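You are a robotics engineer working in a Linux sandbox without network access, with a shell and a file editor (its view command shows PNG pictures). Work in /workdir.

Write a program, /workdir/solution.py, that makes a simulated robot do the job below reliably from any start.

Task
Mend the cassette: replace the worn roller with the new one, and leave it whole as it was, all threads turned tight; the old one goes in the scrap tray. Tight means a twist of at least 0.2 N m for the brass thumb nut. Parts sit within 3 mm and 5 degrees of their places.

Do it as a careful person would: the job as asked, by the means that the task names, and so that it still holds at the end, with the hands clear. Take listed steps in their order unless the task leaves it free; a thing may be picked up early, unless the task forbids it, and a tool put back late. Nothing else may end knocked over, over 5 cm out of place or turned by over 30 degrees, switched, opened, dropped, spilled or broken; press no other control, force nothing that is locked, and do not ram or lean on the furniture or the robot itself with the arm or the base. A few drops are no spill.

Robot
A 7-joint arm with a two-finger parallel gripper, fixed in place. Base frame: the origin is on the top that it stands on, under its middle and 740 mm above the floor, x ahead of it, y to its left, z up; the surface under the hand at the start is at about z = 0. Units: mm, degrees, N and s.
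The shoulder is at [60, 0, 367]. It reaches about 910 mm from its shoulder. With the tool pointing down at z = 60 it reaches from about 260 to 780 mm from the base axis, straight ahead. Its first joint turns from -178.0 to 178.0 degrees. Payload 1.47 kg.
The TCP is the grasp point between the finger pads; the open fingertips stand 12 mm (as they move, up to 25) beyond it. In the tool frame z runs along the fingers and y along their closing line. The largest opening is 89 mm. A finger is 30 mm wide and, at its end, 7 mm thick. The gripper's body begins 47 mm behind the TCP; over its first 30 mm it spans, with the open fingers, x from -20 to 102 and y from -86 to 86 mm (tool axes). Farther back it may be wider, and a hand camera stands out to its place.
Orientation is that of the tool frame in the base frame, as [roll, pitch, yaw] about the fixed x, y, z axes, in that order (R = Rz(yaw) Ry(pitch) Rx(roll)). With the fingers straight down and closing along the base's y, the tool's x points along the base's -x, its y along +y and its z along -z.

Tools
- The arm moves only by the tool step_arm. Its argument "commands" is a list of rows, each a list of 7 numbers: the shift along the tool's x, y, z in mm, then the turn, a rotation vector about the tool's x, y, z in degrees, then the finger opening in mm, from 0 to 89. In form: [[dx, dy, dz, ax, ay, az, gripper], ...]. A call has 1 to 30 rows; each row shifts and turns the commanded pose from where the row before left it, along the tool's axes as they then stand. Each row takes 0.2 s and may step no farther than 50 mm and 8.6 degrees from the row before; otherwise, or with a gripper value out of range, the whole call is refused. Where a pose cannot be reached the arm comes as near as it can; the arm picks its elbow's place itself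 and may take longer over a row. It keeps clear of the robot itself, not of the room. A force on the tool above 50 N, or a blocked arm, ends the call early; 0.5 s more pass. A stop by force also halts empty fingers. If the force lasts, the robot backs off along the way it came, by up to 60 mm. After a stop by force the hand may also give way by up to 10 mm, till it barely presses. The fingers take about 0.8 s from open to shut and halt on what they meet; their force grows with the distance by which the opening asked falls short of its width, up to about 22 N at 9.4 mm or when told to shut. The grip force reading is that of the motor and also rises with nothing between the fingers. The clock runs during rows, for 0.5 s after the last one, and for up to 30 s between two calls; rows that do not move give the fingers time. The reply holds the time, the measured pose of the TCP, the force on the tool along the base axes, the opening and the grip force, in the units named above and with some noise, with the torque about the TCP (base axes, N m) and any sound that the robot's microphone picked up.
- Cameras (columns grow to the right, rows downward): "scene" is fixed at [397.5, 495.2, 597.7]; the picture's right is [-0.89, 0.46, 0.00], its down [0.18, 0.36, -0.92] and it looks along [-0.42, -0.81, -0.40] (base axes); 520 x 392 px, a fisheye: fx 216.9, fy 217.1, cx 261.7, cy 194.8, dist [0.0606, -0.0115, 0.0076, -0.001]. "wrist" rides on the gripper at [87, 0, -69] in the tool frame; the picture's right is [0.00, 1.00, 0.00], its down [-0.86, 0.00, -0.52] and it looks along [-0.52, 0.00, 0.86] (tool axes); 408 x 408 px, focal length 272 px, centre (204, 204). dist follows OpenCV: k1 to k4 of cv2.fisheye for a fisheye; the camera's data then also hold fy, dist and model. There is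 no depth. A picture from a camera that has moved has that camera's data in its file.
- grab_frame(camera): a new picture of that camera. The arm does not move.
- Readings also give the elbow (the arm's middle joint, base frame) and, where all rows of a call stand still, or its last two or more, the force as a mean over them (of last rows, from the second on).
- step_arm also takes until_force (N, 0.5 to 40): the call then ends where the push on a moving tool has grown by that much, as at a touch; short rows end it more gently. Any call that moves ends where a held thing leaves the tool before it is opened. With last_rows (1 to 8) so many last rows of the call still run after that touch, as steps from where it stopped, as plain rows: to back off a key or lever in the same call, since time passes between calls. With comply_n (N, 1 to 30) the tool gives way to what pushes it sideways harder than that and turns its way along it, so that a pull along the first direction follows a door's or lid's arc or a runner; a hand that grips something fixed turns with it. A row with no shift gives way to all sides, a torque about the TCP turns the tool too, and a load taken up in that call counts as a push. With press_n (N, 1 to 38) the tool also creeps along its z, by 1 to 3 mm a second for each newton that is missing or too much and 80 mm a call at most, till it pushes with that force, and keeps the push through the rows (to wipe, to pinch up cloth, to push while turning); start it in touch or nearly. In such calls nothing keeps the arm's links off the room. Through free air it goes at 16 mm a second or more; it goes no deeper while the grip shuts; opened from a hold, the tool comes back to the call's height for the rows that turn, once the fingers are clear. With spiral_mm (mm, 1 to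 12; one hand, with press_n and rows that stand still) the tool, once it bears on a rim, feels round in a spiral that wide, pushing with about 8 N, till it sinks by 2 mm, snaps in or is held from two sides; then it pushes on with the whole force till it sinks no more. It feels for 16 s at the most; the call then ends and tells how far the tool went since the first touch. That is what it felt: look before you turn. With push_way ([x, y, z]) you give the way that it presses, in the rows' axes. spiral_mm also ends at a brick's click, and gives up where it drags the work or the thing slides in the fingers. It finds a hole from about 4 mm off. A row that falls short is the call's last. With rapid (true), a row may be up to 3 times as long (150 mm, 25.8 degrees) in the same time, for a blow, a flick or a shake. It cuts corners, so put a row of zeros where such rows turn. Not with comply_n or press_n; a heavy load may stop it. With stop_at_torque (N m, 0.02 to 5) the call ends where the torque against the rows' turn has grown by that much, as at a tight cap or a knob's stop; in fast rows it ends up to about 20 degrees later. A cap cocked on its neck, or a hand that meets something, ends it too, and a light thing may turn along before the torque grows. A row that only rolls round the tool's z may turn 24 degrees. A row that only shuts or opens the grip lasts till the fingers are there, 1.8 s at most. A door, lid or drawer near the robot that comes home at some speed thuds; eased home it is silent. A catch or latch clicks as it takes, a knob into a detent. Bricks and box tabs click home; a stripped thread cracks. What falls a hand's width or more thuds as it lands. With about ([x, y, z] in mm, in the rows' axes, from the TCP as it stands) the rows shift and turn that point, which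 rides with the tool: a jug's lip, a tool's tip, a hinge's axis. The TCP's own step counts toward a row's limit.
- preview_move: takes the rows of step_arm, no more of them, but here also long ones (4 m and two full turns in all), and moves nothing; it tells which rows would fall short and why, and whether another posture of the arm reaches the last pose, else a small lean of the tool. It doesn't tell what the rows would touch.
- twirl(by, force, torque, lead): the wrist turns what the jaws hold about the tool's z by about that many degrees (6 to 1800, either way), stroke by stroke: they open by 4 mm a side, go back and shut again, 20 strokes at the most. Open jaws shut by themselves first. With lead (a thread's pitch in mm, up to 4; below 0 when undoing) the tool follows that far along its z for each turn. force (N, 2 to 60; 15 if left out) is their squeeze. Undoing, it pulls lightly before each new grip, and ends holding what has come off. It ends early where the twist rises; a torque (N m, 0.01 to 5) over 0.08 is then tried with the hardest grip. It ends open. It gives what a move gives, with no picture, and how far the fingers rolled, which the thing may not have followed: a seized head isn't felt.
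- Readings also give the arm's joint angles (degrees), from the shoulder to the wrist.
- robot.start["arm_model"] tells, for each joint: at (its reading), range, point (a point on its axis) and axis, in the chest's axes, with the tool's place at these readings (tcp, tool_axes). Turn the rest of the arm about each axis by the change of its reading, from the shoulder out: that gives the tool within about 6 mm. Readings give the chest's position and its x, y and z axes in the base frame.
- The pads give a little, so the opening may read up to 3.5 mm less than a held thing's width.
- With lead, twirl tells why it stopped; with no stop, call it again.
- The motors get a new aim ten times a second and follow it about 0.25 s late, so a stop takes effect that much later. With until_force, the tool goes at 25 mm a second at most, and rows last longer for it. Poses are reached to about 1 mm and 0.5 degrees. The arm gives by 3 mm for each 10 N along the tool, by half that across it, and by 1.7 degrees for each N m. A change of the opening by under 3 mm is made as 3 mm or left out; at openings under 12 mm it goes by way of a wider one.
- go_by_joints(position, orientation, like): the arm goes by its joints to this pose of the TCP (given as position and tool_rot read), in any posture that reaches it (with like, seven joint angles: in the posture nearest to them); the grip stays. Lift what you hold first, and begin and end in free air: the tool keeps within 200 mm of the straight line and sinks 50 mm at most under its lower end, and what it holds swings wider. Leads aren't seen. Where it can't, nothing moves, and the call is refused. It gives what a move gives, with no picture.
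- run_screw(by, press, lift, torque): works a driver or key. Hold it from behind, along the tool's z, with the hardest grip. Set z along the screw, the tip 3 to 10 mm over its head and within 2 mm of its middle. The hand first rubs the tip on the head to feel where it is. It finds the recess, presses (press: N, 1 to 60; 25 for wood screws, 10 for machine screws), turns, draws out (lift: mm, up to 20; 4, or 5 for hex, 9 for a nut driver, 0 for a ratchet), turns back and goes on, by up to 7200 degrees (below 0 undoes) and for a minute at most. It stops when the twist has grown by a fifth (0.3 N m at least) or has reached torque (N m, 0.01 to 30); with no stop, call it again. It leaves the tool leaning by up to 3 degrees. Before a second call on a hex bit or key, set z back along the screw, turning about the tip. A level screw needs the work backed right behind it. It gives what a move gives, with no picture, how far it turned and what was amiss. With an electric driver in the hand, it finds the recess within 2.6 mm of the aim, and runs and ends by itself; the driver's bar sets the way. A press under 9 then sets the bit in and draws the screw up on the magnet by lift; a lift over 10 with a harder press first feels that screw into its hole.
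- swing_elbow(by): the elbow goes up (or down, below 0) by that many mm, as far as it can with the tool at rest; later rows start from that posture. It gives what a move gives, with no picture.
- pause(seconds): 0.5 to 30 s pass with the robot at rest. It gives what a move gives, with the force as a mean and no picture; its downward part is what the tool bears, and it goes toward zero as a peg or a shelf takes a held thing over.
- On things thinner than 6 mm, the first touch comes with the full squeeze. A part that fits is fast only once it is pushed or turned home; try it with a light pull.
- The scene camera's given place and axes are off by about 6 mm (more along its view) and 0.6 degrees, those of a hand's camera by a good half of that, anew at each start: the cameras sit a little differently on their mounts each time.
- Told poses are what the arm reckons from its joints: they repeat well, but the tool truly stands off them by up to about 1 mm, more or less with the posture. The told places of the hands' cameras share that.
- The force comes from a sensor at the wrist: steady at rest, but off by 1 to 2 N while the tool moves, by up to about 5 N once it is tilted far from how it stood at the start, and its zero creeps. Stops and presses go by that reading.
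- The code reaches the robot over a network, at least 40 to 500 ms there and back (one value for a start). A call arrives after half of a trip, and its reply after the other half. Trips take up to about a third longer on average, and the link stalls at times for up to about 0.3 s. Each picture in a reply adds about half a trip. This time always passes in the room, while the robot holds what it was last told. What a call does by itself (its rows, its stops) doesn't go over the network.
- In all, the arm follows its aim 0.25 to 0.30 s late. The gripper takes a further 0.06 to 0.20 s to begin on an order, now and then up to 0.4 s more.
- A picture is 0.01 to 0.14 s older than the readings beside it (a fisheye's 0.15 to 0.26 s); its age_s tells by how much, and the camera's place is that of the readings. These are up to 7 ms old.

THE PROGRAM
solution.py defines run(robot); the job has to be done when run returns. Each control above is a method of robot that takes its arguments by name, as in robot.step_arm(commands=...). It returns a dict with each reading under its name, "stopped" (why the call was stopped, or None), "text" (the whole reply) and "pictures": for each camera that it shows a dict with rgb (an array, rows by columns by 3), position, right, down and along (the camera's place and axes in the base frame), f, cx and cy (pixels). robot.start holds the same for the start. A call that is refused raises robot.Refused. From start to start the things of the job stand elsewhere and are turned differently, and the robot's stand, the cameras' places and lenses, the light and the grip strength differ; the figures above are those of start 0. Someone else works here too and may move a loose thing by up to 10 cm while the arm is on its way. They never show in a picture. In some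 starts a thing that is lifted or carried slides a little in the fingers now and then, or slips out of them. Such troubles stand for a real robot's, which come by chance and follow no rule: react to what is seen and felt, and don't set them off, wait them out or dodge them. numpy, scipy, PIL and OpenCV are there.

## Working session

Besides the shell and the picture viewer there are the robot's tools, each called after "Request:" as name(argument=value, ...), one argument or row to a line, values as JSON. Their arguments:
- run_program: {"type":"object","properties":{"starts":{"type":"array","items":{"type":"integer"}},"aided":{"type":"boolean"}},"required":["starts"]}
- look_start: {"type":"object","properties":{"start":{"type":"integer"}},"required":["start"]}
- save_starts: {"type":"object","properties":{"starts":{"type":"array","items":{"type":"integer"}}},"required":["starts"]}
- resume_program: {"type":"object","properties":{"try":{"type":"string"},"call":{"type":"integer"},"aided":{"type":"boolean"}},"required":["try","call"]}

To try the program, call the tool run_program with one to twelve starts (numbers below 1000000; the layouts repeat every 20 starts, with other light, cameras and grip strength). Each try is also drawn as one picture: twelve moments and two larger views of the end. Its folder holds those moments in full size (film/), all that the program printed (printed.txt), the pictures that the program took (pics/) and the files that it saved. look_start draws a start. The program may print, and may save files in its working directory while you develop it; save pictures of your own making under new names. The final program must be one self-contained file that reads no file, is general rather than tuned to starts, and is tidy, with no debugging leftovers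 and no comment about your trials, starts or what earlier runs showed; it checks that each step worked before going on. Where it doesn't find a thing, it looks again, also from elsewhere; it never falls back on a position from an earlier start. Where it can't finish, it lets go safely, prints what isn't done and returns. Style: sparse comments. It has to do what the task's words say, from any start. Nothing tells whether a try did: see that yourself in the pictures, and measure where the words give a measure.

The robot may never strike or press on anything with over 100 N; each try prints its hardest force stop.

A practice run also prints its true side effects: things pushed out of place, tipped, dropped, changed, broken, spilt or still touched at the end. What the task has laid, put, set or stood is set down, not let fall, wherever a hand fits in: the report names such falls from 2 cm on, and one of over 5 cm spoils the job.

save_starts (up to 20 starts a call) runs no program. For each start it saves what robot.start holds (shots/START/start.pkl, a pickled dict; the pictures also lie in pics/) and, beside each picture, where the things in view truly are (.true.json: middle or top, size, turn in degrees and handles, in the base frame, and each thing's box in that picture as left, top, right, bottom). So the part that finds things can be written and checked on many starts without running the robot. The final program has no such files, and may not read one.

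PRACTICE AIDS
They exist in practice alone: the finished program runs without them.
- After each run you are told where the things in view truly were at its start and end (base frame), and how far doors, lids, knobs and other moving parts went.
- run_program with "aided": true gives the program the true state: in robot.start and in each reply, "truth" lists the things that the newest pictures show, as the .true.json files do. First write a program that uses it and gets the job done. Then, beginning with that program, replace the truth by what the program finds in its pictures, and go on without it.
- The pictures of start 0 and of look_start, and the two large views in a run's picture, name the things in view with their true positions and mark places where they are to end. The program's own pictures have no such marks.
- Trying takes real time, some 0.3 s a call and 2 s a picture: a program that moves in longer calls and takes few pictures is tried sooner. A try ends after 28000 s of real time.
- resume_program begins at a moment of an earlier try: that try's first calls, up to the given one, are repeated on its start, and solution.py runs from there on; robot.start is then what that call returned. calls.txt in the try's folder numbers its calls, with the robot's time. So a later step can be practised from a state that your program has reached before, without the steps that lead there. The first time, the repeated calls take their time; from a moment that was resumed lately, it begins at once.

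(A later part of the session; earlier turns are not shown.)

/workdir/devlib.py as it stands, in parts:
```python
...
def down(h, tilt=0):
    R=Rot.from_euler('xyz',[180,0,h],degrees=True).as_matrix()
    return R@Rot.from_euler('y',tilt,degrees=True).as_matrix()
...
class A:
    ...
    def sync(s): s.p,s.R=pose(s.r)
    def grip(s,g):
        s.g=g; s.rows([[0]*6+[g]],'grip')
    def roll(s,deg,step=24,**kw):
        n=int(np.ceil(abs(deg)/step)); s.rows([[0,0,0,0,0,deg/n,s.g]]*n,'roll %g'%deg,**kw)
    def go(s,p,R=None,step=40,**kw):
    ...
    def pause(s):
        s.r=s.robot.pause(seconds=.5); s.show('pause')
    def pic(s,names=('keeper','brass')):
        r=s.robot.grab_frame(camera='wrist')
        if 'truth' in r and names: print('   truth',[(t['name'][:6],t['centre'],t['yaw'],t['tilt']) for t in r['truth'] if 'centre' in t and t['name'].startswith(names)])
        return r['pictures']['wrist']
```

```bash
cd /workdir; d=$(ls -d runs/* | tail -1); echo $d; cat $d/printed.txt | sed -E 's/stopped in row.*/STOP/; s/ j7 [-0-9.]+//' | cut -c1-230 
```

```text
runs/007_start12
go [330. 100. 150.] t 352.0 [329.3, 100.5, 149.8] [-179.6, -0.2, 59.6] F [-0.1, 0.0, -0.3] M [-0.01, 0.0, 0.01] w 74.8 0.0  
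go [ 280. -207.  150.] t 355.5 [277.6, -207.3, 148.2] [-179.6, 0.3, -39.1] F [0.0, 0.2, 0.1] M [-0.04, 0.02, 0.01] w 74.8 0.1  
   truth [('roller', [330.0, 330.0, 44.0], -90.0, 0), ('roller', [330.0, 250.0, 44.0], -90.0, 0), ('roller', [280.0, -207.0, 27.0], 51.0, 79), ('roller', [330.0, 50.0, 44.0], -90.0, 0), ('roller', [290.0, -100.0, 20.0], -90.0, 0)]
go [ 280. -207.   42.] t 357.3 [278.0, -206.7, 40.2] [-179.9, 0.1, -39.2] F [-0.3, 0.4, -0.1] M [-0.06, -0.03, 0.01] w 74.8 0.1  
grip t 359.2 [278.2, -206.5, 40.7] [-179.8, 0.0, -39.2] F [-0.02, 0.38, 0.23] M [-0.03, -0.01, 0.0] w 53.6 21.2  
go [ 280. -207.  150.] t 360.6 [277.4, -207.2, 148.1] [179.9, 0.4, -39.3] F [0.0, 0.0, -1.5] M [-0.01, -0.01, 0.01] w 53.6 20.3  
   truth [('roller', [330.0, 330.0, 44.0], -90.0, 0), ('roller', [330.0, 250.0, 44.0], -90.0, 0), ('roller', [279.0, -208.0, 135.0], 52.0, 79), ('roller', [330.0, 50.0, 44.0], -90.0, 0), ('roller', [290.0, -100.0, 20.0], -90.0, 0)
go [330. 130. 150.] t 363.7 [329.1, 130.7, 150.0] [-179.9, 0.0, -0.4] F [0.0, -0.2, -1.0] M [0.03, 0.0, 0.02] w 53.6 21.1  
go [330. 130.  85.] t 365.3 [329.5, 130.3, 84.8] [-179.7, 0.0, -0.2] F [-0.2, 0.2, -1.3] M [-0.04, -0.02, 0.0] w 53.6 21.4  
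== roller 0 0
go [330. 130.  78.] t 366.3 [329.9, 129.9, 78.2] [-179.7, 0.0, -0.2] F [0.0, 0.1, -1.1] M [-0.01, 0.01, 0.01] w 53.6 21.6  
go [330. 130.  52.] t 370.5 [329.7, 130.1, 57.1] [-179.6, 0.0, -0.1] F [0.0, 0.1, -1.1] M [-0.03, 0.0, 0.0] w 53.6 20.5 STOP
   truth [('roller', [330.0, 330.0, 44.0], -90.0, 0), ('roller', [330.0, 250.0, 44.0], -90.0, 0), ('roller', [332.0, 130.0, 44.0], 90.0, 79), ('roller', [330.0, 50.0, 44.0], -90.0, 0), ('roller', [290.0, -100.0, 20.0], -90.0, 0)]
go [330. 130.  78.] t 371.8 [329.0, 129.9, 78.5] [-179.7, 0.0, -0.2] F [-0.1, 0.2, -1.4] M [-0.04, 0.0, 0.0] w 53.6 21.3  
== roller 0 1.5
go [330.  131.5  78. ] t 372.8 [329.9, 131.3, 78.1] [-179.7, 0.0, -0.2] F [-0.1, -0.2, -1.2] M [0.02, -0.01, 0.0] w 53.6 21.0  
go [330.  131.5  52. ] t 376.0 [329.8, 131.7, 64.3] [-179.7, 0.0, -0.2] F [0.7, -0.7, -0.3] M [-0.03, 0.04, 0.03] w 53.6 20.8 STOP
go [330.  131.5  78. ] t 377.0 [328.7, 131.8, 78.4] [-179.7, 0.0, -0.1] F [0.0, 0.1, -1.4] M [-0.01, 0.01, 0.0] w 53.6 20.6  
== roller 0 2.5
go [330.  132.5  78. ] t 378.0 [329.8, 133.1, 77.8] [-179.7, 0.0, -0.2] F [0.1, 0.1, -1.2] M [-0.02, 0.03, 0.01] w 53.6 20.8  
go [330.  132.5  52. ] t 381.0 [329.4, 132.8, 64.9] [-179.7, 0.0, -0.2] F [0.3, -0.7, -1.0] M [-0.03, 0.01, 0.01] w 53.2 20.3 STOP
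go [330.  132.5  78. ] t 382.0 [329.1, 132.8, 78.1] [-179.7, 0.0, -0.2] F [-0.1, 0.3, -1.2] M [-0.04, 0.0, 0.0] w 53.2 20.8  
== roller 0 4
go [330. 134.  78.] t 383.0 [329.7, 134.1, 77.9] [-179.7, 0.0, -0.2] F [-0.2, 0.1, -1.1] M [-0.02, -0.02, 0.01] w 53.2 20.8  
go [330. 134.  52.] t 385.9 [329.4, 134.1, 66.4] [-179.7, -0.1, -0.2] F [-0.1, 0.0, 0.1] M [-0.01, 0.01, 0.01] w 53.2 20.6 STOP
go [330. 134.  78.] t 386.9 [329.3, 134.3, 77.9] [-179.7, 0.0, -0.2] F [0.1, 0.1, -1.2] M [-0.01, 0.02, 0.01] w 53.2 21.2  
== roller 1.5 0
go [331.5 130.   78. ] t 387.9 [330.9, 130.6, 77.9] [-179.6, 0.0, -0.2] F [-0.1, 0.3, -1.1] M [-0.04, 0.0, 0.01] w 53.2 20.8  
go [331.5 130.   52. ] t 390.6 [331.4, 130.3, 67.1] [-179.7, -0.1, -0.2] F [-0.4, -0.1, 0.7] M [-0.01, -0.03, 0.01] w 53.2 20.7 STOP
go [331.5 130.   78. ] t 391.6 [330.9, 129.8, 78.3] [-179.6, 0.1, -0.2] F [-0.1, 0.0, -1.2] M [0.0, 0.0, 0.01] w 53.2 21.1  
== roller 2.5 0
go [332.5 130.   78. ] t 392.6 [332.2, 130.5, 78.0] [-179.7, 0.1, -0.1] F [-0.9, 0.0, -0.7] M [0.02, 0.01, 0.02] w 53.2 20.7  
go [332.5 130.   52. ] t 395.4 [331.8, 130.1, 67.2] [-179.7, -0.1, -0.2] F [-0.4, 0.2, 0.1] M [-0.04, -0.01, 0.01] w 53.2 20.1 STOP
go [332.5 130.   78. ] t 396.6 [331.5, 129.9, 78.3] [-179.6, 0.0, -0.2] F [-0.1, -0.2, -1.2] M [0.02, 0.0, 0.0] w 53.2 20.9  
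== roller 4 0
go [334. 130.  78.] t 397.6 [331.9, 130.1, 77.8] [-179.7, 0.1, -0.1] F [-2.3, -0.5, -0.9] M [0.01, 0.06, 0.05] w 53.2 20.5  
go [334. 130.  52.] t 399.8 [332.1, 130.1, 70.4] [-179.6, 0.3, 0.1] F [-2.6, -0.1, -1.7] M [-0.04, 0.12, 0.03] w 53.2 20.9 STOP
   truth [('roller', [330.0, 330.0, 44.0], -90.0, 0), ('roller', [330.0, 250.0, 44.0], -90.0, 0), ('roller', [334.0, 131.0, 57.0], 91.0, 78), ('roller', [330.0, 50.0, 44.0], -90.0, 0), ('roller', [290.0, -100.0, 20.0], -90.0, 0)]
go [334. 130.  78.] t 401.1 [332.1, 130.5, 77.8] [179.9, 0.2, -0.1] F [-3.3, 1.2, -2.0] M [0.03, 0.12, 0.1] w 53.2 20.6  
== roller 0 0
go [330. 130.  78.] t 402.1 [330.0, 130.8, 78.7] [-179.9, -0.1, -0.4] F [-0.2, 0.0, -1.2] M [0.0, -0.01, 0.01] w 53.2 20.6  
go [330. 130.  52.] t 406.4 [329.8, 130.3, 57.2] [-180.0, 0.0, -0.3] F [-0.1, -0.7, 0.4] M [-0.03, -0.06, 0.05] w 53.2 20.6 STOP
   truth [('roller', [330.0, 330.0, 44.0], -90.0, 0), ('roller', [330.0, 250.0, 44.0], -90.0, 0), ('roller', [332.0, 130.0, 44.0], 90.0, 79), ('roller', [330.0, 50.0, 44.0], -90.0, 0), ('roller', [290.0, -100.0, 20.0], -90.0, 0)]
grip t 408.1 [329.8, 130.3, 57.1] [-180.0, 0.0, -0.3] F [-0.01, 0.01, 0.19] M [-0.03, -0.03, 0.01] w 65.7 0.0  
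go [330. 130. 130.] t 409.6 [329.6, 129.9, 129.8] [-179.9, -0.1, -0.4] F [-0.1, 0.1, -0.4] M [-0.01, -0.01, 0.0] w 65.7 0.1  
   truth [('roller', [330.0, 330.0, 44.0], -90.0, 0), ('roller', [330.0, 250.0, 44.0], -90.0, 0), ('roller', [332.0, 130.0, 44.0], 90.0, 79), ('roller', [330.0, 50.0, 44.0], -90.0, 0), ('roller', [290.0, -100.0, 20.0], -90.0, 0)]
go [ 502. -200.  130.] t 413.2 [500.2, -201.4, 128.4] [179.8, -0.3, 89.8] F [0.0, 0.1, -0.1] M [-0.02, 0.0, 0.01] w 29.5 0.1  
go [ 502. -200.   27.] t 414.6 [500.3, -200.3, 26.0] [179.8, -0.2, 89.7] F [-0.2, 0.0, 0.0] M [0.0, -0.03, 0.01] w 29.5 0.1  
grip t 416.0 [499.6, -200.5, 25.8] [-180.0, -0.1, 89.7] F [-0.1, 0.15, 0.36] M [0.01, -0.04, 0.02] w 18.1 20.7  
go [ 502. -200.  130.] t 417.6 [499.6, -200.3, 128.2] [-179.9, -0.2, 89.7] F [-0.1, 0.0, -1.2] M [0.0, -0.02, 0.01] w 18.1 21.6  
   truth [('keeper', [500.0, -201.0, 107.0], -90.0, 0), ('keeper', [450.0, 191.0, 4.0], -90.0, 0), ('brass ', [399.0, -121.0, 6.0], -164.0, 0)]
go [298. 190. 130.] t 421.2 [297.2, 190.7, 130.6] [-180.0, -0.1, 89.7] F [-0.1, -0.1, -0.9] M [0.01, -0.02, 0.01] w 18.1 21.2  
go [298. 190. 103.] t 422.3 [297.9, 190.6, 103.5] [-180.0, -0.1, 89.7] F [0.0, 0.0, -1.0] M [-0.01, 0.0, 0.01] w 18.1 20.6  
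   truth [('keeper', [298.0, 191.0, 82.0], -90.0, 0), ('keeper', [450.0, 191.0, 4.0], -90.0, 0)]
== bar 0 0 0
go [298. 190. 101.] t 423.6 [297.6, 190.1, 101.4] [-180.0, -0.1, 89.6] F [-0.4, 0.1, -1.2] M [-0.02, -0.05, 0.0] w 18.1 21.1  
go [298. 190.  72.] t 428.6 [297.6, 190.2, 75.2] [-179.9, -0.1, 89.7] F [-0.4, -0.2, 0.6] M [-0.05, 0.0, 0.09] w 18.1 21.1 STOP
   truth [('keeper', [298.0, 191.0, 54.0], -90.0, 0), ('keeper', [450.0, 191.0, 4.0], -90.0, 0)]
go [298. 190. 101.] t 431.5 [297.4, 190.2, 101.0] [180.0, -0.1, 89.7] F [0.0, 0.1, -1.3] M [-0.01, 0.01, 0.0] w 18.1 20.5  
== bar 1 0 0
go [299. 190. 101.] t 432.5 [298.5, 190.4, 101.4] [180.0, -0.1, 89.7] F [-0.1, 0.2, -1.3] M [-0.04, -0.01, 0.01] w 18.1 21.3  
go [299. 190.  72.] t 437.4 [298.3, 190.5, 75.0] [-179.8, 0.1, 90.0] F [-1.0, 0.0, -0.2] M [0.0, 0.0, 0.07] w 18.1 20.8 STOP
   truth [('keeper', [299.0, 191.0, 54.0], -90.0, 0), ('keeper', [450.0, 191.0, 4.0], -90.0, 0)]
go [299. 190. 101.] t 440.3 [298.6, 190.1, 100.8] [-179.9, 0.1, 89.9] F [-0.3, 0.2, -1.3] M [-0.04, -0.03, 0.01] w 18.1 20.7  
== bar 2 0 0
go [300. 190. 101.] t 441.4 [299.6, 190.9, 101.6] [-179.8, 0.1, 90.0] F [-0.1, 0.3, -1.2] M [-0.05, -0.01, 0.01] w 18.1 21.5  
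go [300. 190.  72.] t 443.4 [299.3, 190.4, 95.3] [-179.8, 0.1, 90.0] F [-1.9, 0.1, 0.5] M [0.0, 0.04, 0.01] w 18.1 21.2 STOP
   truth [('keeper', [300.0, 191.0, 74.0], -90.0, 0), ('keeper', [450.0, 191.0, 4.0], -90.0, 0)]
go [300. 190. 101.] t 445.0 [299.9, 190.1, 100.6] [-179.9, 0.1, 89.9] F [-0.3, -0.1, -1.3] M [0.01, -0.03, 0.01] w 18.1 20.8  
== bar 0 1 0
go [298. 191. 101.] t 446.0 [297.9, 191.0, 100.4] [-179.9, 0.1, 89.9] F [-0.2, 0.1, -1.2] M [-0.01, -0.02, 0.01] w 18.1 20.6  
go [298. 191.  72.] t 450.8 [297.6, 190.9, 74.8] [-179.8, 0.2, 90.0] F [-0.2, -1.1, 1.3] M [-0.08, 0.03, 0.02] w 18.1 20.9 STOP
   truth [('keeper', [298.0, 191.0, 54.0], -90.0, 0), ('keeper', [450.0, 191.0, 4.0], -90.0, 0)]
go [298. 191. 101.] t 453.8 [297.9, 191.4, 100.8] [179.9, -0.3, 89.9] F [0.0, 0.1, -1.3] M [-0.02, 0.01, 0.0] w 18.1 20.5  
== bar 0 2 0
go [298. 192. 101.] t 454.8 [297.3, 192.3, 101.4] [179.9, -0.3, 89.9] F [0.0, 0.1, -1.2] M [-0.01, 0.01, 0.01] w 18.1 20.8  
go [298. 192.  72.] t 456.8 [298.3, 192.4, 95.4] [179.8, -0.3, 89.9] F [0.2, 0.1, -0.3] M [-0.05, 0.0, 0.01] w 18.1 20.9 STOP
   truth [('keeper', [299.0, 193.0, 75.0], -90.0, 0), ('keeper', [450.0, 191.0, 4.0], -90.0, 0)]
go [298. 192. 101.] t 458.4 [297.6, 192.2, 100.6] [179.9, -0.3, 89.9] F [-0.1, 0.0, -1.4] M [0.0, -0.02, 0.01] w 18.1 21.5  
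== bar 0 0 0.5
go [298. 190. 101.] t 459.3 [297.5, 189.9, 101.2] [179.9, -0.3, 90.4] F [-0.4, 0.1, -1.5] M [-0.03, -0.05, 0.01] w 18.1 21.2  
go [298. 190.  72.] t 464.3 [297.9, 190.1, 74.9] [179.9, -0.2, 90.4] F [-0.3, 0.3, 1.2] M [-0.08, 0.05, 0.01] w 18.1 20.8 STOP
   truth [('keeper', [298.0, 190.0, 54.0], -90.0, 0), ('keeper', [450.0, 191.0, 4.0], -90.0, 0)]
go [298. 190. 101.] t 467.3 [298.0, 190.0, 100.7] [179.9, -0.3, 90.4] F [0.2, 0.1, -1.2] M [-0.01, 0.05, 0.01] w 18.1 21.0  
== bar 0 0 1
go [298. 190. 101.] t 468.5 [297.9, 190.1, 101.4] [179.9, -0.3, 90.9] F [0.1, 0.2, -1.2] M [-0.03, 0.03, 0.01] w 18.1 20.9  
go [298. 190.  72.] t 473.5 [297.4, 190.3, 74.8] [179.9, -0.3, 90.6] F [-1.1, 0.3, -0.3] M [0.1, -0.02, -0.15] w 18.1 20.9 STOP
   truth [('keeper', [298.0, 190.0, 54.0], -90.0, 0), ('keeper', [450.0, 191.0, 4.0], -90.0, 0)]
go [298. 190. 101.] t 476.4 [297.2, 189.8, 100.8] [179.9, -0.3, 90.9] F [0.0, 0.2, -1.5] M [-0.04, 0.01, 0.01] w 18.1 21.3  
== bar 0 0 2
go [298. 190. 101.] t 477.5 [297.6, 189.8, 100.7] [179.9, -0.3, 91.6] F [-0.1, 0.2, -1.3] M [-0.03, 0.0, 0.0] w 18.1 20.9  
go [298. 190.  72.] t 481.2 [297.7, 190.5, 82.5] [179.9, -0.3, 91.6] F [0.0, -0.4, 0.4] M [0.13, -0.01, 0.01] w 18.1 20.9 STOP
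   truth [('keeper', [298.0, 191.0, 62.0], -89.0, 0), ('keeper', [450.0, 191.0, 4.0], -90.0, 0)]
go [298. 190. 101.] t 483.8 [297.3, 190.2, 101.2] [179.9, -0.2, 91.6] F [0.0, 0.2, -1.3] M [-0.03, 0.01, 0.01] w 18.1 21.1  
== bar 0 0 0
go [298. 190. 101.] t 484.8 [297.2, 190.4, 101.0] [179.9, -0.3, 89.9] F [-0.1, 0.4, -1.3] M [-0.07, 0.0, 0.01] w 18.1 21.0  
go [298. 190.  72.] t 489.7 [297.4, 190.3, 74.6] [179.9, -0.2, 90.0] F [-1.9, 0.3, 1.7] M [-0.06, -0.02, 0.03] w 18.1 21.3 STOP
   truth [('keeper', [298.0, 190.0, 54.0], -90.0, 0), ('keeper', [450.0, 191.0, 4.0], -90.0, 0)]
grip t 491.4 [297.4, 190.2, 74.6] [179.9, -0.2, 89.8] F [-0.39, 0.04, 0.39] M [0.0, -0.01, 0.01] w 29.5 0.1  
go [298. 190. 130.] t 492.8 [297.5, 189.3, 130.1] [179.9, -0.3, 89.8] F [0.0, 0.1, -0.3] M [-0.02, 0.0, 0.01] w 29.5 0.0  
   truth [('keeper', [298.0, 190.0, 54.0], -90.0, 0), ('keeper', [450.0, 191.0, 4.0], -90.0, 0)]
```

```bash
cd /workdir; cat > solution.py <<'EOF'
import sys; sys.path.insert(0,'/workdir')
from devlib import *
def run(robot):
    a=A(robot,40)
    a.go([400,-59,130],down(0)); a.pic(('brass',))
    for i in range(2): a.sync(); a.go([400,-59,60],down(0))
    a.go([400,-59,27]); a.grip(0); a.go([400,-59,130]); a.pic(('brass',))
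    a.go([298,190,130],down(30)); a.roll(-135); a.sync(); a.go([298,190,102],down(165))
    for k,(dx,dy) in enumerate(((0,0),(1,0),(2,0),(3,0),(0,-1),(0,-2),(0,0))):
        print('== nut',dx,dy)
        a.go([298+dx,190+dy,101]); a.go([298+dx,190+dy,85],step=1,until_force=4); 
        a.pic(('brass',))
        if k<6: a.go([298+dx,190+dy,101],step=3)
    for k in range(12):
        a.go(a.p+[0,0,-1.])
        a.roll(270,step=12,stop_at_torque=.1)
        if a.r['stopped']: print(a.r['text']); break
        a.pic(('brass',))
        a.grip(38); a.roll(-270); a.grip(0)
        if k: a.p[2]=a.p[2]
    a.pause(); a.pic(('brass',))
    for k in range(14):
        a.roll(2)
        if abs(a.r['moment'][2])>.45: break
    a.pause(); a.pic(('brass',))
    a.grip(38); a.pause(); a.go(a.p+[0,0,30]); a.pic(('brass',))
EOF
```

```text
(no output)
```

Request:
resume_program(
  try="007_start12",
  call=312,
  aided=true,
)

```text
start 12: the program ran to its end; ended at 666 s after 104 calls; force stops 0; side effects: none; picture: runs/008_start12/film.png
truly, at the start (base frame, mm): roller middle [330.0, 330.0, 44.0], turned -90.0 degrees; roller middle [330.0, 250.0, 44.0], turned -90.0 degrees; roller middle [280.0, -207.0, 27.0], turned 51.0 degrees; roller middle [330.0, 50.0, 44.0], turned -90.0 degrees; keeper bar middle [298.0, 190.0, 54.0], turned -90.0 degrees; keeper bar middle [362.0, 190.0, 54.0], turned -90.0 degrees; brass thumb nut middle [298.0, 190.0, 64.0], turned -90.0 degrees; brass thumb nut middle [362.0, 190.0, 64.0], turned -90.0 degrees; worn roller middle [330.0, 130.0, 44.0], turned -90.0 degrees; scrap tray top [310.0, 490.0, 4.0], turned -90.0 degrees; scrap tray middle [310.0, 490.0, 20.0], turned -90.0 degrees; leaflet middle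 [581.0, 186.0, 133.0], turned -79.0 degrees
truly, at the end (base frame, mm): roller middle [330.0, 330.0, 44.0], turned -90.0 degrees; roller middle [330.0, 250.0, 44.0], turned -90.0 degrees; roller middle [332.0, 130.0, 44.0], turned 90.0 degrees; roller middle [330.0, 50.0, 44.0], turned -90.0 degrees; keeper bar middle [298.0, 190.0, 54.0], turned -90.0 degrees; keeper bar middle [450.0, 191.0, 4.0], turned -90.0 degrees; brass thumb nut middle [298.0, 190.0, 64.0], turned 26.0 degrees; worn roller middle [309.0, 488.0, 31.0], turned -90.0 degrees; scrap tray top [310.0, 490.0, 4.0], turned -90.0 degrees; leaflet middle [585.0, 186.0, 133.0], turned -80.0 degrees; roller stand middle [290.0, -100.0, 20.0], turned -90.0 degrees; scrap tray middle [310.0, 490.0, 20.0], turned -90.0 degrees
asured one
pause t 645.4 [297.5, 189.9, 85.9] [-179.9, -0.2, -104.1] F [-0.25, 0.19, 0.02] M [0.02, 0.08, -0.05] w 26.7 21.3 j7 142.9  
   truth [('brass ', [298.0, 190.0, 64.0], 31.0, 0)]
roll 2 t 646.7 [297.5, 189.9, 85.9] [-179.9, -0.2, -105.4] F [0.2, 0.0, 0.2] M [-0.01, 0.0, 0.21] w 26.7 20.5 j7 144.1  
roll 2 t 647.7 [297.5, 190.0, 85.9] [-179.9, -0.2, -107.5] F [-0.2, 0.5, 0.0] M [-0.04, -0.03, 0.16] w 26.7 20.3 j7 146.1  
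roll 2 t 648.7 [297.5, 190.1, 85.9] [-179.9, -0.2, -109.4] F [0.0, 0.4, 0.0] M [-0.07, -0.1, 0.23] w 26.7 20.7 j7 147.9  
roll 2 t 649.8 [297.6, 190.3, 85.9] [-179.9, -0.2, -111.3] F [-0.2, 0.7, 0.0] M [-0.06, -0.08, 0.23] w 26.7 20.8 j7 149.7  
roll 2 t 650.7 [297.6, 190.2, 85.9] [-179.9, -0.2, -113.6] F [0.0, 0.2, 0.2] M [0.02, 0.04, 0.19] w 27.2 20.7 j7 151.7  
roll 2 t 651.7 [297.6, 190.3, 85.9] [-180.0, -0.2, -115.6] F [-0.1, 0.2, 0.1] M [-0.07, -0.06, 0.2] w 27.2 20.5 j7 153.6  
roll 2 t 652.7 [297.7, 190.3, 85.8] [-180.0, -0.2, -117.5] F [0.0, 0.0, -0.2] M [-0.02, 0.0, 0.21] w 27.2 21.2 j7 155.3  
roll 2 t 653.7 [297.7, 190.3, 85.8] [180.0, -0.1, -119.6] F [-1.2, 2.2, 0.0] M [0.01, 0.02, 0.16] w 27.6 20.3 j7 157.2  
roll 2 t 654.7 [297.6, 190.2, 85.8] [180.0, -0.1, -121.6] F [-0.4, 0.1, 0.4] M [0.0, 0.03, 0.1] w 27.6 20.9 j7 158.9  
roll 2 t 655.7 [297.7, 190.3, 85.8] [180.0, -0.1, -123.5] F [-0.1, 0.1, 0.2] M [0.02, 0.0, 0.13] w 27.6 20.5 j7 160.8  
roll 2 t 656.7 [297.7, 190.3, 85.8] [180.0, -0.1, -125.6] F [-0.2, 0.2, -0.1] M [-0.07, -0.1, 0.09] w 27.6 20.6 j7 162.6  
roll 2 t 657.7 [297.7, 190.2, 85.7] [180.0, -0.1, -127.7] F [-0.3, 0.1, -0.1] M [-0.02, -0.06, 0.1] w 27.6 21.1 j7 164.5  
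roll 2 t 658.7 [297.7, 190.2, 85.7] [180.0, -0.1, -129.7] F [-0.3, 0.2, 0.1] M [-0.03, -0.03, 0.09] w 27.2 21.2 j7 166.4  
roll 2 t 659.7 [297.8, 190.3, 85.7] [180.0, -0.1, -131.9] F [0.0, 0.1, 0.1] M [-0.01, 0.01, 0.04] w 27.2 20.8 j7 168.4  
pause t 660.9 [297.8, 190.3, 85.7] [179.9, -0.1, -132.0] F [0.0, 0.17, 0.23] M [0.01, 0.04, -0.05] w 27.2 20.3 j7 168.5  
   truth [('brass ', [298.0, 190.0, 64.0], 26.0, 0)]
grip t 662.9 [297.8, 190.2, 85.6] [179.9, -0.1, -132.0] F [-0.05, 0.05, 0.2] M [0.0, 0.01, 0.02] w 38.4 0.0 j7 168.5  
pause t 664.1 [297.8, 190.3, 85.6] [179.9, -0.1, -132.0] F [-0.1, 0.01, 0.18] M [0.0, 0.0, 0.02] w 38.4 0.0 j7 168.5  
go [297.5 189.9 115.9] t 665.1 [297.7, 189.2, 115.5] [180.0, 0.0, -132.1] F [-0.1, 0.2, 0.1] M [-0.04, -0.01, 0.01] w 38.4 0.1 j7 170.9  
   truth [('brass ', [298.0, 190.0, 64.0], 26.0, 0)]
```

```bash
cd /workdir; d=$(ls -d runs/* | tail -1); echo $d; cat $d/printed.txt | sed -E 's/stopped in row.*/STOP/; s/ j7 [-0-9.]+//' | cut -c1-150 | grep -v -E "^(chest|elbow|joint)" 
```

```text
runs/008_start12
go [400. -59. 130.] t 496.4 [400.2, -58.2, 129.6] [-179.8, 0.1, 0.1] F [0.0, 0.1, -0.2] M [-0.03, 0.01, 0.01] w 39.6 0.0  
   truth [('brass ', [400.0, -59.0, 6.0], -140.0, 0), ('brass ', [399.0, -121.0, 6.0], -164.0, 0)]
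go [400. -59.  60.] t 498.1 [400.0, -59.0, 59.6] [179.7, 0.0, 0.0] F [0.2, 0.3, -0.1] M [-0.05, 0.04, 0.01] w 39.6 0.1  
go [400. -59.  60.] t 499.1 [400.1, -59.3, 61.0] [-179.8, 0.2, 0.1] F [-0.2, 0.4, -0.1] M [-0.07, -0.03, 0.01] w 39.6 0.1  
go [400. -59.  27.] t 500.2 [399.9, -59.3, 26.9] [-179.8, 0.2, 0.1] F [0.0, 0.3, -0.1] M [-0.03, 0.01, 0.01] w 39.6 0.1  
grip t 501.6 [399.7, -59.5, 27.0] [-179.9, 0.2, 0.1] F [-0.15, 0.21, -0.06] M [-0.02, 0.01, 0.01] w 27.2 20.6  
go [400. -59. 130.] t 503.1 [399.5, -59.0, 130.0] [-179.9, -0.1, 0.0] F [0.2, 0.2, -0.5] M [-0.03, 0.03, 0.0] w 27.2 20.9  
   truth [('brass ', [400.0, -59.0, 109.0], -140.0, 0), ('brass ', [399.0, -121.0, 6.0], -164.0, 0)]
go [298. 190. 130.] t 506.5 [298.7, 189.3, 130.4] [-179.8, -0.2, 30.0] F [-0.2, 0.1, -0.5] M [-0.01, -0.03, 0.0] w 27.2 21.0  
roll -135 t 508.5 [298.8, 189.3, 130.4] [179.9, 0.0, 164.6] F [-0.2, 0.3, -0.6] M [-0.06, -0.01, 0.01] w 27.2 20.8  
go [298. 190. 102.] t 510.5 [297.5, 190.6, 102.2] [179.9, 0.0, 165.2] F [0.1, -0.1, -0.6] M [0.02, 0.03, 0.01] w 27.2 21.1  
== nut 0 0
go [298. 190. 101.] t 511.5 [297.4, 190.3, 100.7] [-180.0, 0.0, 165.2] F [-0.2, -0.1, -0.2] M [0.02, -0.02, 0.0] w 27.2 20.5  
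go [298. 190.  85.] t 514.6 [297.0, 190.1, 91.5] [179.9, 0.0, 165.2] F [0.1, -0.2, -0.3] M [-0.04, -0.01, 0.0] w 26.7 20.8 STOP
   truth [('brass ', [298.0, 190.0, 70.0], 28.0, 0)]
go [298. 190. 101.] t 516.5 [296.5, 190.2, 101.2] [179.9, 0.0, 165.3] F [-0.3, 0.2, -0.4] M [-0.04, -0.03, 0.0] w 26.7 20.9  
== nut 1 0
go [299. 190. 101.] t 517.5 [298.1, 190.6, 101.2] [179.9, 0.0, 165.2] F [-0.3, 0.1, -0.5] M [-0.02, -0.04, 0.0] w 26.7 20.5  
go [299. 190.  85.] t 519.1 [298.5, 190.7, 99.1] [179.9, 0.0, 165.2] F [-0.1, 0.2, 0.1] M [0.01, 0.01, 0.01] w 26.7 20.9 STOP
   truth [('brass ', [300.0, 191.0, 77.0], 29.0, 1)]
go [299. 190. 101.] t 520.5 [298.7, 190.4, 100.9] [179.9, 0.0, 165.2] F [-0.2, 0.1, -0.4] M [-0.02, -0.01, 0.0] w 26.7 20.7  
== nut 2 0
go [300. 190. 101.] t 521.5 [299.6, 190.7, 100.9] [179.9, 0.0, 165.3] F [-0.2, 0.1, -0.5] M [-0.02, -0.01, 0.0] w 26.7 20.8  
go [300. 190.  85.] t 523.1 [299.4, 190.7, 98.7] [179.9, 0.0, 165.2] F [-0.3, 0.5, 0.6] M [-0.02, 0.0, 0.01] w 26.7 20.5 STOP
   truth [('brass ', [301.0, 191.0, 76.0], 29.0, 1)]
go [300. 190. 101.] t 524.5 [299.3, 190.4, 101.0] [179.9, 0.0, 165.2] F [-0.3, 0.0, -0.5] M [-0.01, -0.03, 0.01] w 26.7 20.6  
== nut 3 0
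go [301. 190. 101.] t 525.5 [300.4, 190.9, 101.7] [179.9, 0.0, 165.2] F [-0.3, 0.1, -0.4] M [-0.01, -0.04, 0.01] w 26.7 20.8  
go [301. 190.  85.] t 527.1 [300.2, 190.4, 99.0] [179.9, 0.0, 165.2] F [-0.1, 0.1, -0.5] M [-0.02, 0.0, 0.01] w 26.7 21.6 STOP
   truth [('brass ', [301.0, 190.0, 76.0], 30.0, 3)]
go [301. 190. 101.] t 528.5 [300.1, 190.3, 100.8] [179.9, 0.0, 165.3] F [-0.2, 0.0, -0.5] M [0.0, -0.01, 0.0] w 26.7 21.1  
== nut 0 -1
go [298. 189. 101.] t 529.5 [297.4, 189.5, 100.6] [179.9, 0.0, 165.2] F [-0.1, 0.3, -0.4] M [-0.04, -0.01, 0.0] w 26.7 20.9  
go [298. 189.  85.] t 532.4 [297.0, 190.1, 92.7] [180.0, 0.0, 165.2] F [-0.2, -0.1, 0.2] M [-0.04, 0.0, -0.01] w 26.7 21.0 STOP
   truth [('brass ', [298.0, 190.0, 70.0], 30.0, 0)]
go [298. 189. 101.] t 534.1 [296.6, 189.8, 101.3] [179.9, 0.0, 165.3] F [-0.1, 0.3, -0.6] M [-0.05, -0.01, 0.01] w 26.7 20.7  
== nut 0 -2
go [298. 188. 101.] t 535.1 [297.0, 188.8, 101.4] [179.9, 0.0, 165.2] F [-0.1, 0.2, -0.6] M [-0.03, 0.0, 0.01] w 26.7 20.9  
go [298. 188.  85.] t 536.6 [297.4, 188.6, 99.7] [179.9, 0.0, 165.2] F [-0.3, 0.2, -0.5] M [-0.04, -0.03, 0.01] w 26.7 21.3 STOP
   truth [('brass ', [298.0, 189.0, 77.0], 30.0, 2)]
go [298. 188. 101.] t 537.9 [297.3, 188.6, 100.9] [179.9, 0.0, 165.3] F [-0.3, 0.1, -0.4] M [-0.02, -0.03, 0.01] w 26.7 20.6  
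== nut 0 0
go [298. 190. 101.] t 538.9 [297.7, 191.1, 101.0] [179.9, 0.0, 165.2] F [-0.3, 0.1, -0.5] M [-0.01, -0.04, 0.01] w 26.7 20.6  
go [298. 190.  85.] t 541.6 [296.7, 190.3, 93.8] [-180.0, 0.0, 165.3] F [-0.4, -0.4, 0.3] M [-0.08, 0.01, 0.01] w 26.7 21.6 STOP
   truth [('brass ', [298.0, 190.0, 70.0], 30.0, 0)]
go [298.  190.   92.8] t 542.9 [296.8, 190.4, 93.6] [-179.9, -0.1, 165.2] F [-3.9, -2.1, 9.1] M [-0.13, 0.07, -0.01] w 26.7 21.0  
roll 270 t 549.9 [297.5, 189.6, 92.5] [-179.9, 0.0, -104.9] F [1.5, -2.1, 0.2] M [-0.1, -0.01, 0.03] w 26.7 21.2  
   truth [('brass ', [298.0, 190.0, 69.0], 120.0, 0)]
grip t 551.5 [297.2, 190.6, 92.8] [-179.9, 0.0, -104.9] F [0.29, -0.42, 0.03] M [-0.04, -0.02, 0.01] w 37.9 0.0  
roll -270 t 554.7 [297.4, 191.1, 93.1] [179.9, 0.1, 165.5] F [-0.4, 0.2, -0.1] M [-0.03, -0.05, 0.01] w 37.9 0.2  
grip t 556.1 [297.2, 190.4, 93.0] [-180.0, 0.1, 165.3] F [-0.43, -1.25, 0.29] M [-0.09, 0.0, 0.01] w 26.5 21.0  
go [298.  190.   91.8] t 557.1 [297.3, 190.4, 92.8] [-179.9, 0.0, 165.3] F [-4.2, -3.1, 8.9] M [-0.12, 0.05, -0.01] w 26.5 20.5  
roll 270 t 563.6 [297.7, 189.8, 91.8] [-180.0, -0.3, -104.8] F [1.0, -2.8, 0.1] M [-0.03, -0.02, 0.04] w 26.7 21.1  
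   truth [('brass ', [298.0, 190.0, 69.0], -150.0, 0)]
grip t 565.4 [297.0, 190.7, 91.9] [179.9, -0.3, -104.9] F [0.01, -0.48, -0.04] M [-0.04, -0.05, 0.01] w 37.9 0.0  
roll -270 t 568.6 [297.3, 191.0, 91.7] [180.0, 0.1, 165.3] F [-0.3, 0.1, 0.3] M [-0.02, -0.03, 0.01] w 37.9 0.0  
grip t 570.0 [297.0, 190.3, 91.5] [-179.8, 0.1, 165.3] F [-0.36, -1.24, 0.4] M [-0.05, -0.02, 0.01] w 26.5 21.1  
go [298.  190.   90.8] t 571.0 [297.0, 190.3, 91.5] [-179.8, 0.1, 165.3] F [-0.5, -2.6, 0.3] M [-0.04, -0.01, 0.0] w 26.5 21.4  
roll 270 t 576.8 [297.5, 189.6, 90.6] [-179.9, 0.1, -105.1] F [1.2, -2.9, 0.1] M [-0.13, -0.06, 0.02] w 26.5 20.5  
   truth [('brass ', [298.0, 190.0, 68.0], -60.0, 0)]
grip t 578.3 [297.1, 190.5, 90.5] [-179.9, 0.1, -104.6] F [0.18, -0.5, 0.09] M [-0.04, 0.0, 0.01] w 37.9 0.1  
roll -270 t 581.5 [296.9, 190.6, 90.3] [-179.9, 0.1, 165.4] F [-0.2, 0.2, 0.1] M [-0.03, -0.01, 0.01] w 37.9 0.0  
grip t 582.9 [297.6, 190.0, 90.1] [-179.8, 0.1, 165.2] F [-0.31, -1.27, 0.14] M [-0.1, -0.01, 0.0] w 26.7 20.9  
go [298.  190.   89.8] t 583.9 [297.5, 190.0, 90.1] [-179.8, 0.1, 165.2] F [0.4, -2.9, 0.6] M [-0.11, 0.0, 0.02] w 26.7 21.0  
roll 270 t 590.1 [297.7, 190.2, 89.7] [179.9, -0.3, -104.5] F [1.1, -3.5, 0.6] M [-0.06, -0.04, 0.04] w 26.7 21.1  
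   truth [('brass ', [298.0, 190.0, 67.0], 31.0, 0)]
grip t 591.9 [297.3, 191.1, 89.2] [179.9, -0.3, -105.0] F [0.15, -0.98, 0.05] M [-0.02, -0.01, 0.02] w 37.9 0.2  
roll -270 t 595.1 [297.1, 190.7, 89.3] [-180.0, 0.1, 165.3] F [-0.4, 0.4, 0.0] M [-0.06, -0.04, 0.01] w 37.9 0.0  
grip t 596.5 [297.0, 190.2, 89.4] [-179.9, 0.1, 165.3] F [-0.39, -0.6, 0.19] M [-0.07, -0.01, 0.02] w 26.7 21.0  
go [298.  190.   88.8] t 597.5 [297.0, 190.2, 89.4] [-179.9, 0.1, 165.3] F [-0.7, -1.9, -0.1] M [-0.09, -0.02, 0.01] w 26.7 20.9  
roll 270 t 603.0 [297.3, 189.5, 88.5] [180.0, 0.0, -105.2] F [1.8, -2.6, -0.1] M [-0.15, -0.09, 0.03] w 26.7 20.4  
   truth [('brass ', [298.0, 190.0, 66.0], 120.0, 0)]
grip t 604.8 [297.1, 190.5, 88.5] [180.0, 0.1, -104.8] F [0.42, -0.65, 0.06] M [-0.01, 0.0, 0.01] w 37.9 0.0  
roll -270 t 608.0 [298.0, 190.5, 88.4] [179.9, 0.1, 165.5] F [-0.3, 0.2, 0.0] M [-0.03, -0.03, 0.01] w 37.9 0.2  
grip t 609.6 [296.9, 190.1, 88.5] [180.0, 0.1, 165.3] F [-0.25, -0.07, 0.09] M [-0.07, 0.0, 0.01] w 26.7 21.0  
go [298.  190.   87.8] t 610.5 [296.9, 190.1, 88.5] [-179.9, 0.0, 165.3] F [-4.3, -2.7, 8.8] M [-0.1, 0.05, -0.02] w 26.7 21.2  
roll 270 t 617.1 [297.5, 189.5, 87.5] [-180.0, -0.2, -105.2] F [1.7, -2.1, 0.6] M [-0.05, -0.04, 0.04] w 26.5 21.1  
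   truth [('brass ', [298.0, 190.0, 66.0], -150.0, 0)]
grip t 618.9 [297.2, 190.6, 87.5] [180.0, -0.2, -104.7] F [0.29, -0.3, 0.14] M [-0.05, -0.02, 0.01] w 37.9 0.1  
roll -270 t 622.0 [297.2, 190.2, 87.6] [180.0, 0.1, 165.6] F [-0.3, 0.1, 0.1] M [-0.02, -0.02, 0.01] w 37.9 0.1  
grip t 623.4 [297.4, 189.9, 87.4] [-180.0, 0.1, 165.4] F [-0.17, -0.38, 0.25] M [-0.04, -0.03, 0.02] w 26.7 20.8  
go [298.  190.   86.8] t 624.4 [297.4, 190.0, 87.4] [-179.9, 0.2, 165.3] F [-1.0, -3.9, 6.1] M [-0.07, -0.04, 0.04] w 26.7 20.7  
roll 270 t 629.8 [297.4, 189.7, 86.7] [179.9, -0.1, -104.7] F [0.4, -3.2, 0.5] M [-0.02, -0.02, 0.04] w 26.5 20.5  
   truth [('brass ', [298.0, 190.0, 65.0], -60.0, 0)]
grip t 631.3 [297.3, 191.0, 86.5] [-180.0, -0.1, -104.8] F [-0.13, -0.81, 0.08] M [-0.01, -0.04, 0.02] w 37.9 0.0  
roll -270 t 634.5 [297.5, 190.9, 86.8] [-179.9, 0.3, 165.4] F [0.1, -0.1, -0.1] M [0.0, 0.01, 0.01] w 37.9 0.1  
grip t 635.9 [297.2, 190.2, 86.6] [-179.8, 0.2, 165.4] F [-0.08, -1.08, 0.41] M [-0.05, -0.02, 0.02] w 26.5 20.8  
go [298.  190.   85.8] t 636.9 [297.2, 190.2, 86.6] [-179.8, 0.2, 165.4] F [-1.8, -2.6, 6.3] M [-0.05, 0.0, 0.03] w 26.5 21.6  
roll 270 t 644.2 [297.5, 189.9, 85.9] [-179.9, -0.2, -104.3] F [-0.5, -0.5, 0.0] M [0.0, 0.0, -0.11] w 26.7 20.8 STOP
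time: 644.2
position: [297.5, 189.9, 85.9]
tool_rot: [-179.9, -0.2, -104.3]
wrist_force: [-0.5, -0.5, 0.0]
moment: [0.0, 0.0, -0.11]
width: 26.7
grip_force: 20.8
STOP
pause t 645.4 [297.5, 189.9, 85.9] [-179.9, -0.2, -104.1] F [-0.25, 0.19, 0.02] M [0.02, 0.08, -0.05] w 26.7 21.3  
   truth [('brass ', [298.0, 190.0, 64.0], 31.0, 0)]
roll 2 t 646.7 [297.5, 189.9, 85.9] [-179.9, -0.2, -105.4] F [0.2, 0.0, 0.2] M [-0.01, 0.0, 0.21] w 26.7 20.5  
roll 2 t 647.7 [297.5, 190.0, 85.9] [-179.9, -0.2, -107.5] F [-0.2, 0.5, 0.0] M [-0.04, -0.03, 0.16] w 26.7 20.3  
roll 2 t 648.7 [297.5, 190.1, 85.9] [-179.9, -0.2, -109.4] F [0.0, 0.4, 0.0] M [-0.07, -0.1, 0.23] w 26.7 20.7  
roll 2 t 649.8 [297.6, 190.3, 85.9] [-179.9, -0.2, -111.3] F [-0.2, 0.7, 0.0] M [-0.06, -0.08, 0.23] w 26.7 20.8  
roll 2 t 650.7 [297.6, 190.2, 85.9] [-179.9, -0.2, -113.6] F [0.0, 0.2, 0.2] M [0.02, 0.04, 0.19] w 27.2 20.7  
roll 2 t 651.7 [297.6, 190.3, 85.9] [-180.0, -0.2, -115.6] F [-0.1, 0.2, 0.1] M [-0.07, -0.06, 0.2] w 27.2 20.5  
roll 2 t 652.7 [297.7, 190.3, 85.8] [-180.0, -0.2, -117.5] F [0.0, 0.0, -0.2] M [-0.02, 0.0, 0.21] w 27.2 21.2  
roll 2 t 653.7 [297.7, 190.3, 85.8] [180.0, -0.1, -119.6] F [-1.2, 2.2, 0.0] M [0.01, 0.02, 0.16] w 27.6 20.3  
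roll 2 t 654.7 [297.6, 190.2, 85.8] [180.0, -0.1, -121.6] F [-0.4, 0.1, 0.4] M [0.0, 0.03, 0.1] w 27.6 20.9  
roll 2 t 655.7 [297.7, 190.3, 85.8] [180.0, -0.1, -123.5] F [-0.1, 0.1, 0.2] M [0.02, 0.0, 0.13] w 27.6 20.5  
roll 2 t 656.7 [297.7, 190.3, 85.8] [180.0, -0.1, -125.6] F [-0.2, 0.2, -0.1] M [-0.07, -0.1, 0.09] w 27.6 20.6  
roll 2 t 657.7 [297.7, 190.2, 85.7] [180.0, -0.1, -127.7] F [-0.3, 0.1, -0.1] M [-0.02, -0.06, 0.1] w 27.6 21.1  
roll 2 t 658.7 [297.7, 190.2, 85.7] [180.0, -0.1, -129.7] F [-0.3, 0.2, 0.1] M [-0.03, -0.03, 0.09] w 27.2 21.2  
roll 2 t 659.7 [297.8, 190.3, 85.7] [180.0, -0.1, -131.9] F [0.0, 0.1, 0.1] M [-0.01, 0.01, 0.04] w 27.2 20.8  
pause t 660.9 [297.8, 190.3, 85.7] [179.9, -0.1, -132.0] F [0.0, 0.17, 0.23] M [0.01, 0.04, -0.05] w 27.2 20.3  
   truth [('brass ', [298.0, 190.0, 64.0], 26.0, 0)]
grip t 662.9 [297.8, 190.2, 85.6] [179.9, -0.1, -132.0] F [-0.05, 0.05, 0.2] M [0.0, 0.01, 0.02] w 38.4 0.0  
pause t 664.1 [297.8, 190.3, 85.6] [179.9, -0.1, -132.0] F [-0.1, 0.01, 0.18] M [0.0, 0.0, 0.02] w 38.4 0.0  
go [297.5 189.9 115.9] t 665.1 [297.7, 189.2, 115.5] [180.0, 0.0, -132.1] F [-0.1, 0.2, 0.1] M [-0.04, -0.01, 0.01] w 38.4 0.1  
   truth [('brass ', [298.0, 190.0, 64.0], 26.0, 0)]
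```

```bash
cd /workdir; tail -3 runs/008_start12/calls.txt; cat > solution.py <<'EOF'
import sys; sys.path.insert(0,'/workdir')
from devlib import *
def run(robot):
    a=A(robot,38)
    a.roll(-150); a.sync()
    a.go([297.5,190.2,85.5]); a.pic(('brass',))
    for tq in (.15,.25,.3,.4,.6):
        a.r=robot.twirl(by=90,force=60,torque=tq,lead=1); print('TQ',tq,' | '.join(l for l in a.r['text'].split('\n') if not l.startswith(('chest','elbow')))); a.sync(); a.pic(('brass',))
    a.grip(0)
    for k in range(12):
        a.roll(-1.5)
    a.pic(('brass',))
    a.grip(38)
    for k in range(2):
        a.r=robot.twirl(by=-90,force=60,torque=1,lead=-1); print('UNDO',' | '.join(l for l in a.r['text'].split('\n') if not l.startswith(('chest','elbow')))); a.sync(); a.pic(('brass',))
EOF
```

```text
414 664.1 s pause
415 665.1 s step_arm
416 665.3 s grab_frame
```

Request:
resume_program(
  try="008_start12",
  call=416,
  aided=true,
)

```text
start 12: the program ran to its end; ended at 781 s after 32 calls; force stops 0; side effects: none; picture: runs/009_start12/film.png
truly, at the start (base frame, mm): roller middle [330.0, 330.0, 44.0], turned -90.0 degrees; roller middle [330.0, 250.0, 44.0], turned -90.0 degrees; roller middle [280.0, -207.0, 27.0], turned 51.0 degrees; roller middle [330.0, 50.0, 44.0], turned -90.0 degrees; keeper bar middle [298.0, 190.0, 54.0], turned -90.0 degrees; keeper bar middle [362.0, 190.0, 54.0], turned -90.0 degrees; brass thumb nut middle [298.0, 190.0, 64.0], turned -90.0 degrees; brass thumb nut middle [362.0, 190.0, 64.0], turned -90.0 degrees; worn roller middle [330.0, 130.0, 44.0], turned -90.0 degrees; scrap tray top [310.0, 490.0, 4.0], turned -90.0 degrees; scrap tray middle [310.0, 490.0, 20.0], turned -90.0 degrees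; leaflet middle [581.0, 186.0, 133.0], turned -79.0 degrees
truly, at the end (base frame, mm): roller middle [330.0, 330.0, 44.0], turned -90.0 degrees; roller middle [330.0, 250.0, 44.0], turned -90.0 degrees; roller middle [332.0, 130.0, 44.0], turned 90.0 degrees; roller middle [330.0, 50.0, 44.0], turned -90.0 degrees; keeper bar middle [298.0, 190.0, 54.0], turned -90.0 degrees; keeper bar middle [450.0, 191.0, 4.0], turned -90.0 degrees; brass thumb nut middle [298.0, 190.0, 65.0], turned -138.0 degrees; worn roller middle [309.0, 488.0, 31.0], turned -90.0 degrees; scrap tray top [310.0, 490.0, 4.0], turned -90.0 degrees; leaflet middle [585.0, 186.0, 133.0], turned -80.0 degrees; roller stand middle [290.0, -100.0, 20.0], turned -90.0 degrees; scrap tray middle [310.0, 490.0, 20.0], turned -90.0 degrees
1 [297.7, 190.4, 84.1] [179.9, 0.0, -109.2] F [0.52, -0.16, 0.43] M [-0.02, 0.01, -0.12] w 26.7 20.6 j7 133.9  
roll -1.5 t 752.1 [297.7, 190.3, 84.1] [179.9, 0.0, -108.4] F [-0.4, 0.3, 0.5] M [-0.04, -0.03, -0.23] w 26.7 21.4 j7 133.1  
roll -1.5 t 753.1 [297.7, 190.3, 84.1] [179.9, 0.0, -106.9] F [0.0, 0.5, 0.4] M [-0.02, -0.04, -0.25] w 26.7 20.6 j7 131.8  
roll -1.5 t 754.1 [297.7, 190.3, 84.0] [179.9, 0.0, -105.0] F [-0.9, 0.2, 0.2] M [-0.06, -0.13, -0.15] w 26.7 20.9 j7 130.1  
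roll -1.5 t 755.1 [297.7, 190.3, 84.0] [179.9, 0.0, -103.6] F [-0.6, 0.5, 0.2] M [-0.01, -0.15, -0.18] w 26.7 20.8 j7 128.8  
roll -1.5 t 756.1 [297.7, 190.3, 84.0] [179.9, 0.0, -102.2] F [-0.2, 1.0, 0.2] M [-0.03, -0.16, -0.17] w 26.7 20.5 j7 127.6  
roll -1.5 t 757.1 [297.7, 190.3, 84.0] [179.9, 0.0, -100.6] F [0.4, 0.4, 0.2] M [-0.01, -0.15, -0.14] w 26.7 20.6 j7 126.2  
roll -1.5 t 758.1 [297.7, 190.3, 84.0] [179.9, 0.0, -99.2] F [0.4, 0.1, 0.4] M [-0.03, 0.04, -0.09] w 26.7 21.0 j7 124.9  
roll -1.5 t 759.0 [297.7, 190.3, 84.0] [179.9, 0.0, -97.4] F [-0.9, -0.2, 1.4] M [-0.05, 0.1, -0.02] w 26.7 21.0 j7 123.3  
roll -1.5 t 760.0 [297.7, 190.3, 84.0] [-180.0, 0.0, -95.9] F [-0.5, 0.1, 1.0] M [-0.05, 0.1, 0.01] w 26.7 21.0 j7 121.9  
roll -1.5 t 761.0 [297.7, 190.3, 84.0] [-180.0, 0.0, -94.5] F [-0.4, 0.2, 0.1] M [0.04, -0.03, -0.01] w 26.7 20.4 j7 120.6  
roll -1.5 t 762.0 [297.7, 190.3, 84.0] [-180.0, 0.0, -93.0] F [-0.2, 0.4, 0.6] M [0.0, 0.0, -0.02] w 26.7 20.6 j7 119.2  
roll -1.5 t 763.0 [297.7, 190.3, 84.0] [-180.0, 0.0, -91.5] F [0.2, 0.2, 0.2] M [0.02, -0.02, -0.01] w 26.7 21.0 j7 117.8  
   truth [('brass ', [298.0, 190.0, 64.0], 41.0, 0)]
grip t 764.6 [297.7, 190.3, 83.9] [179.9, 0.0, -91.5] F [-0.23, 0.18, 0.28] M [-0.03, -0.01, 0.01] w 37.9 0.0 j7 117.8  
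UNDO time: 772.4 | position: [297.7, 190.3, 84.2] | tool_rot: [179.8, 0.4, -1.2] | wrist_force: [-0.2, 0.2, 0.2] | mean force: [-0.31, 0.23, 0.15] | moment: [-0.02, -0.01, 0.02] | width: 41.2 | grip_force: 0.0 | joint angles: [44.3, 6.7, -4.9, 161.9, 3.2, 11.9, 37.5] | fingers rolled: -90.0 | strokes: 2
   truth [('brass ', [298.0, 190.0, 64.0], 131.0, 0)]
UNDO time: 780.7 | position: [297.8, 190.2, 84.5] | tool_rot: [-179.9, 0.3, 88.8] | wrist_force: [-0.2, 0.1, 0.0] | mean force: [-0.16, 0.09, 0.04] | moment: [0.0, -0.02, 0.01] | width: 41.2 | grip_force: 0.0 | joint angles: [28.4, 6.7, 8.9, 162.0, -5.9, 11.7, -45.8] | fingers rolled: -90.0 | strokes: 2
   truth [('brass ', [298.0, 190.0, 65.0], -138.0, 0)]
```

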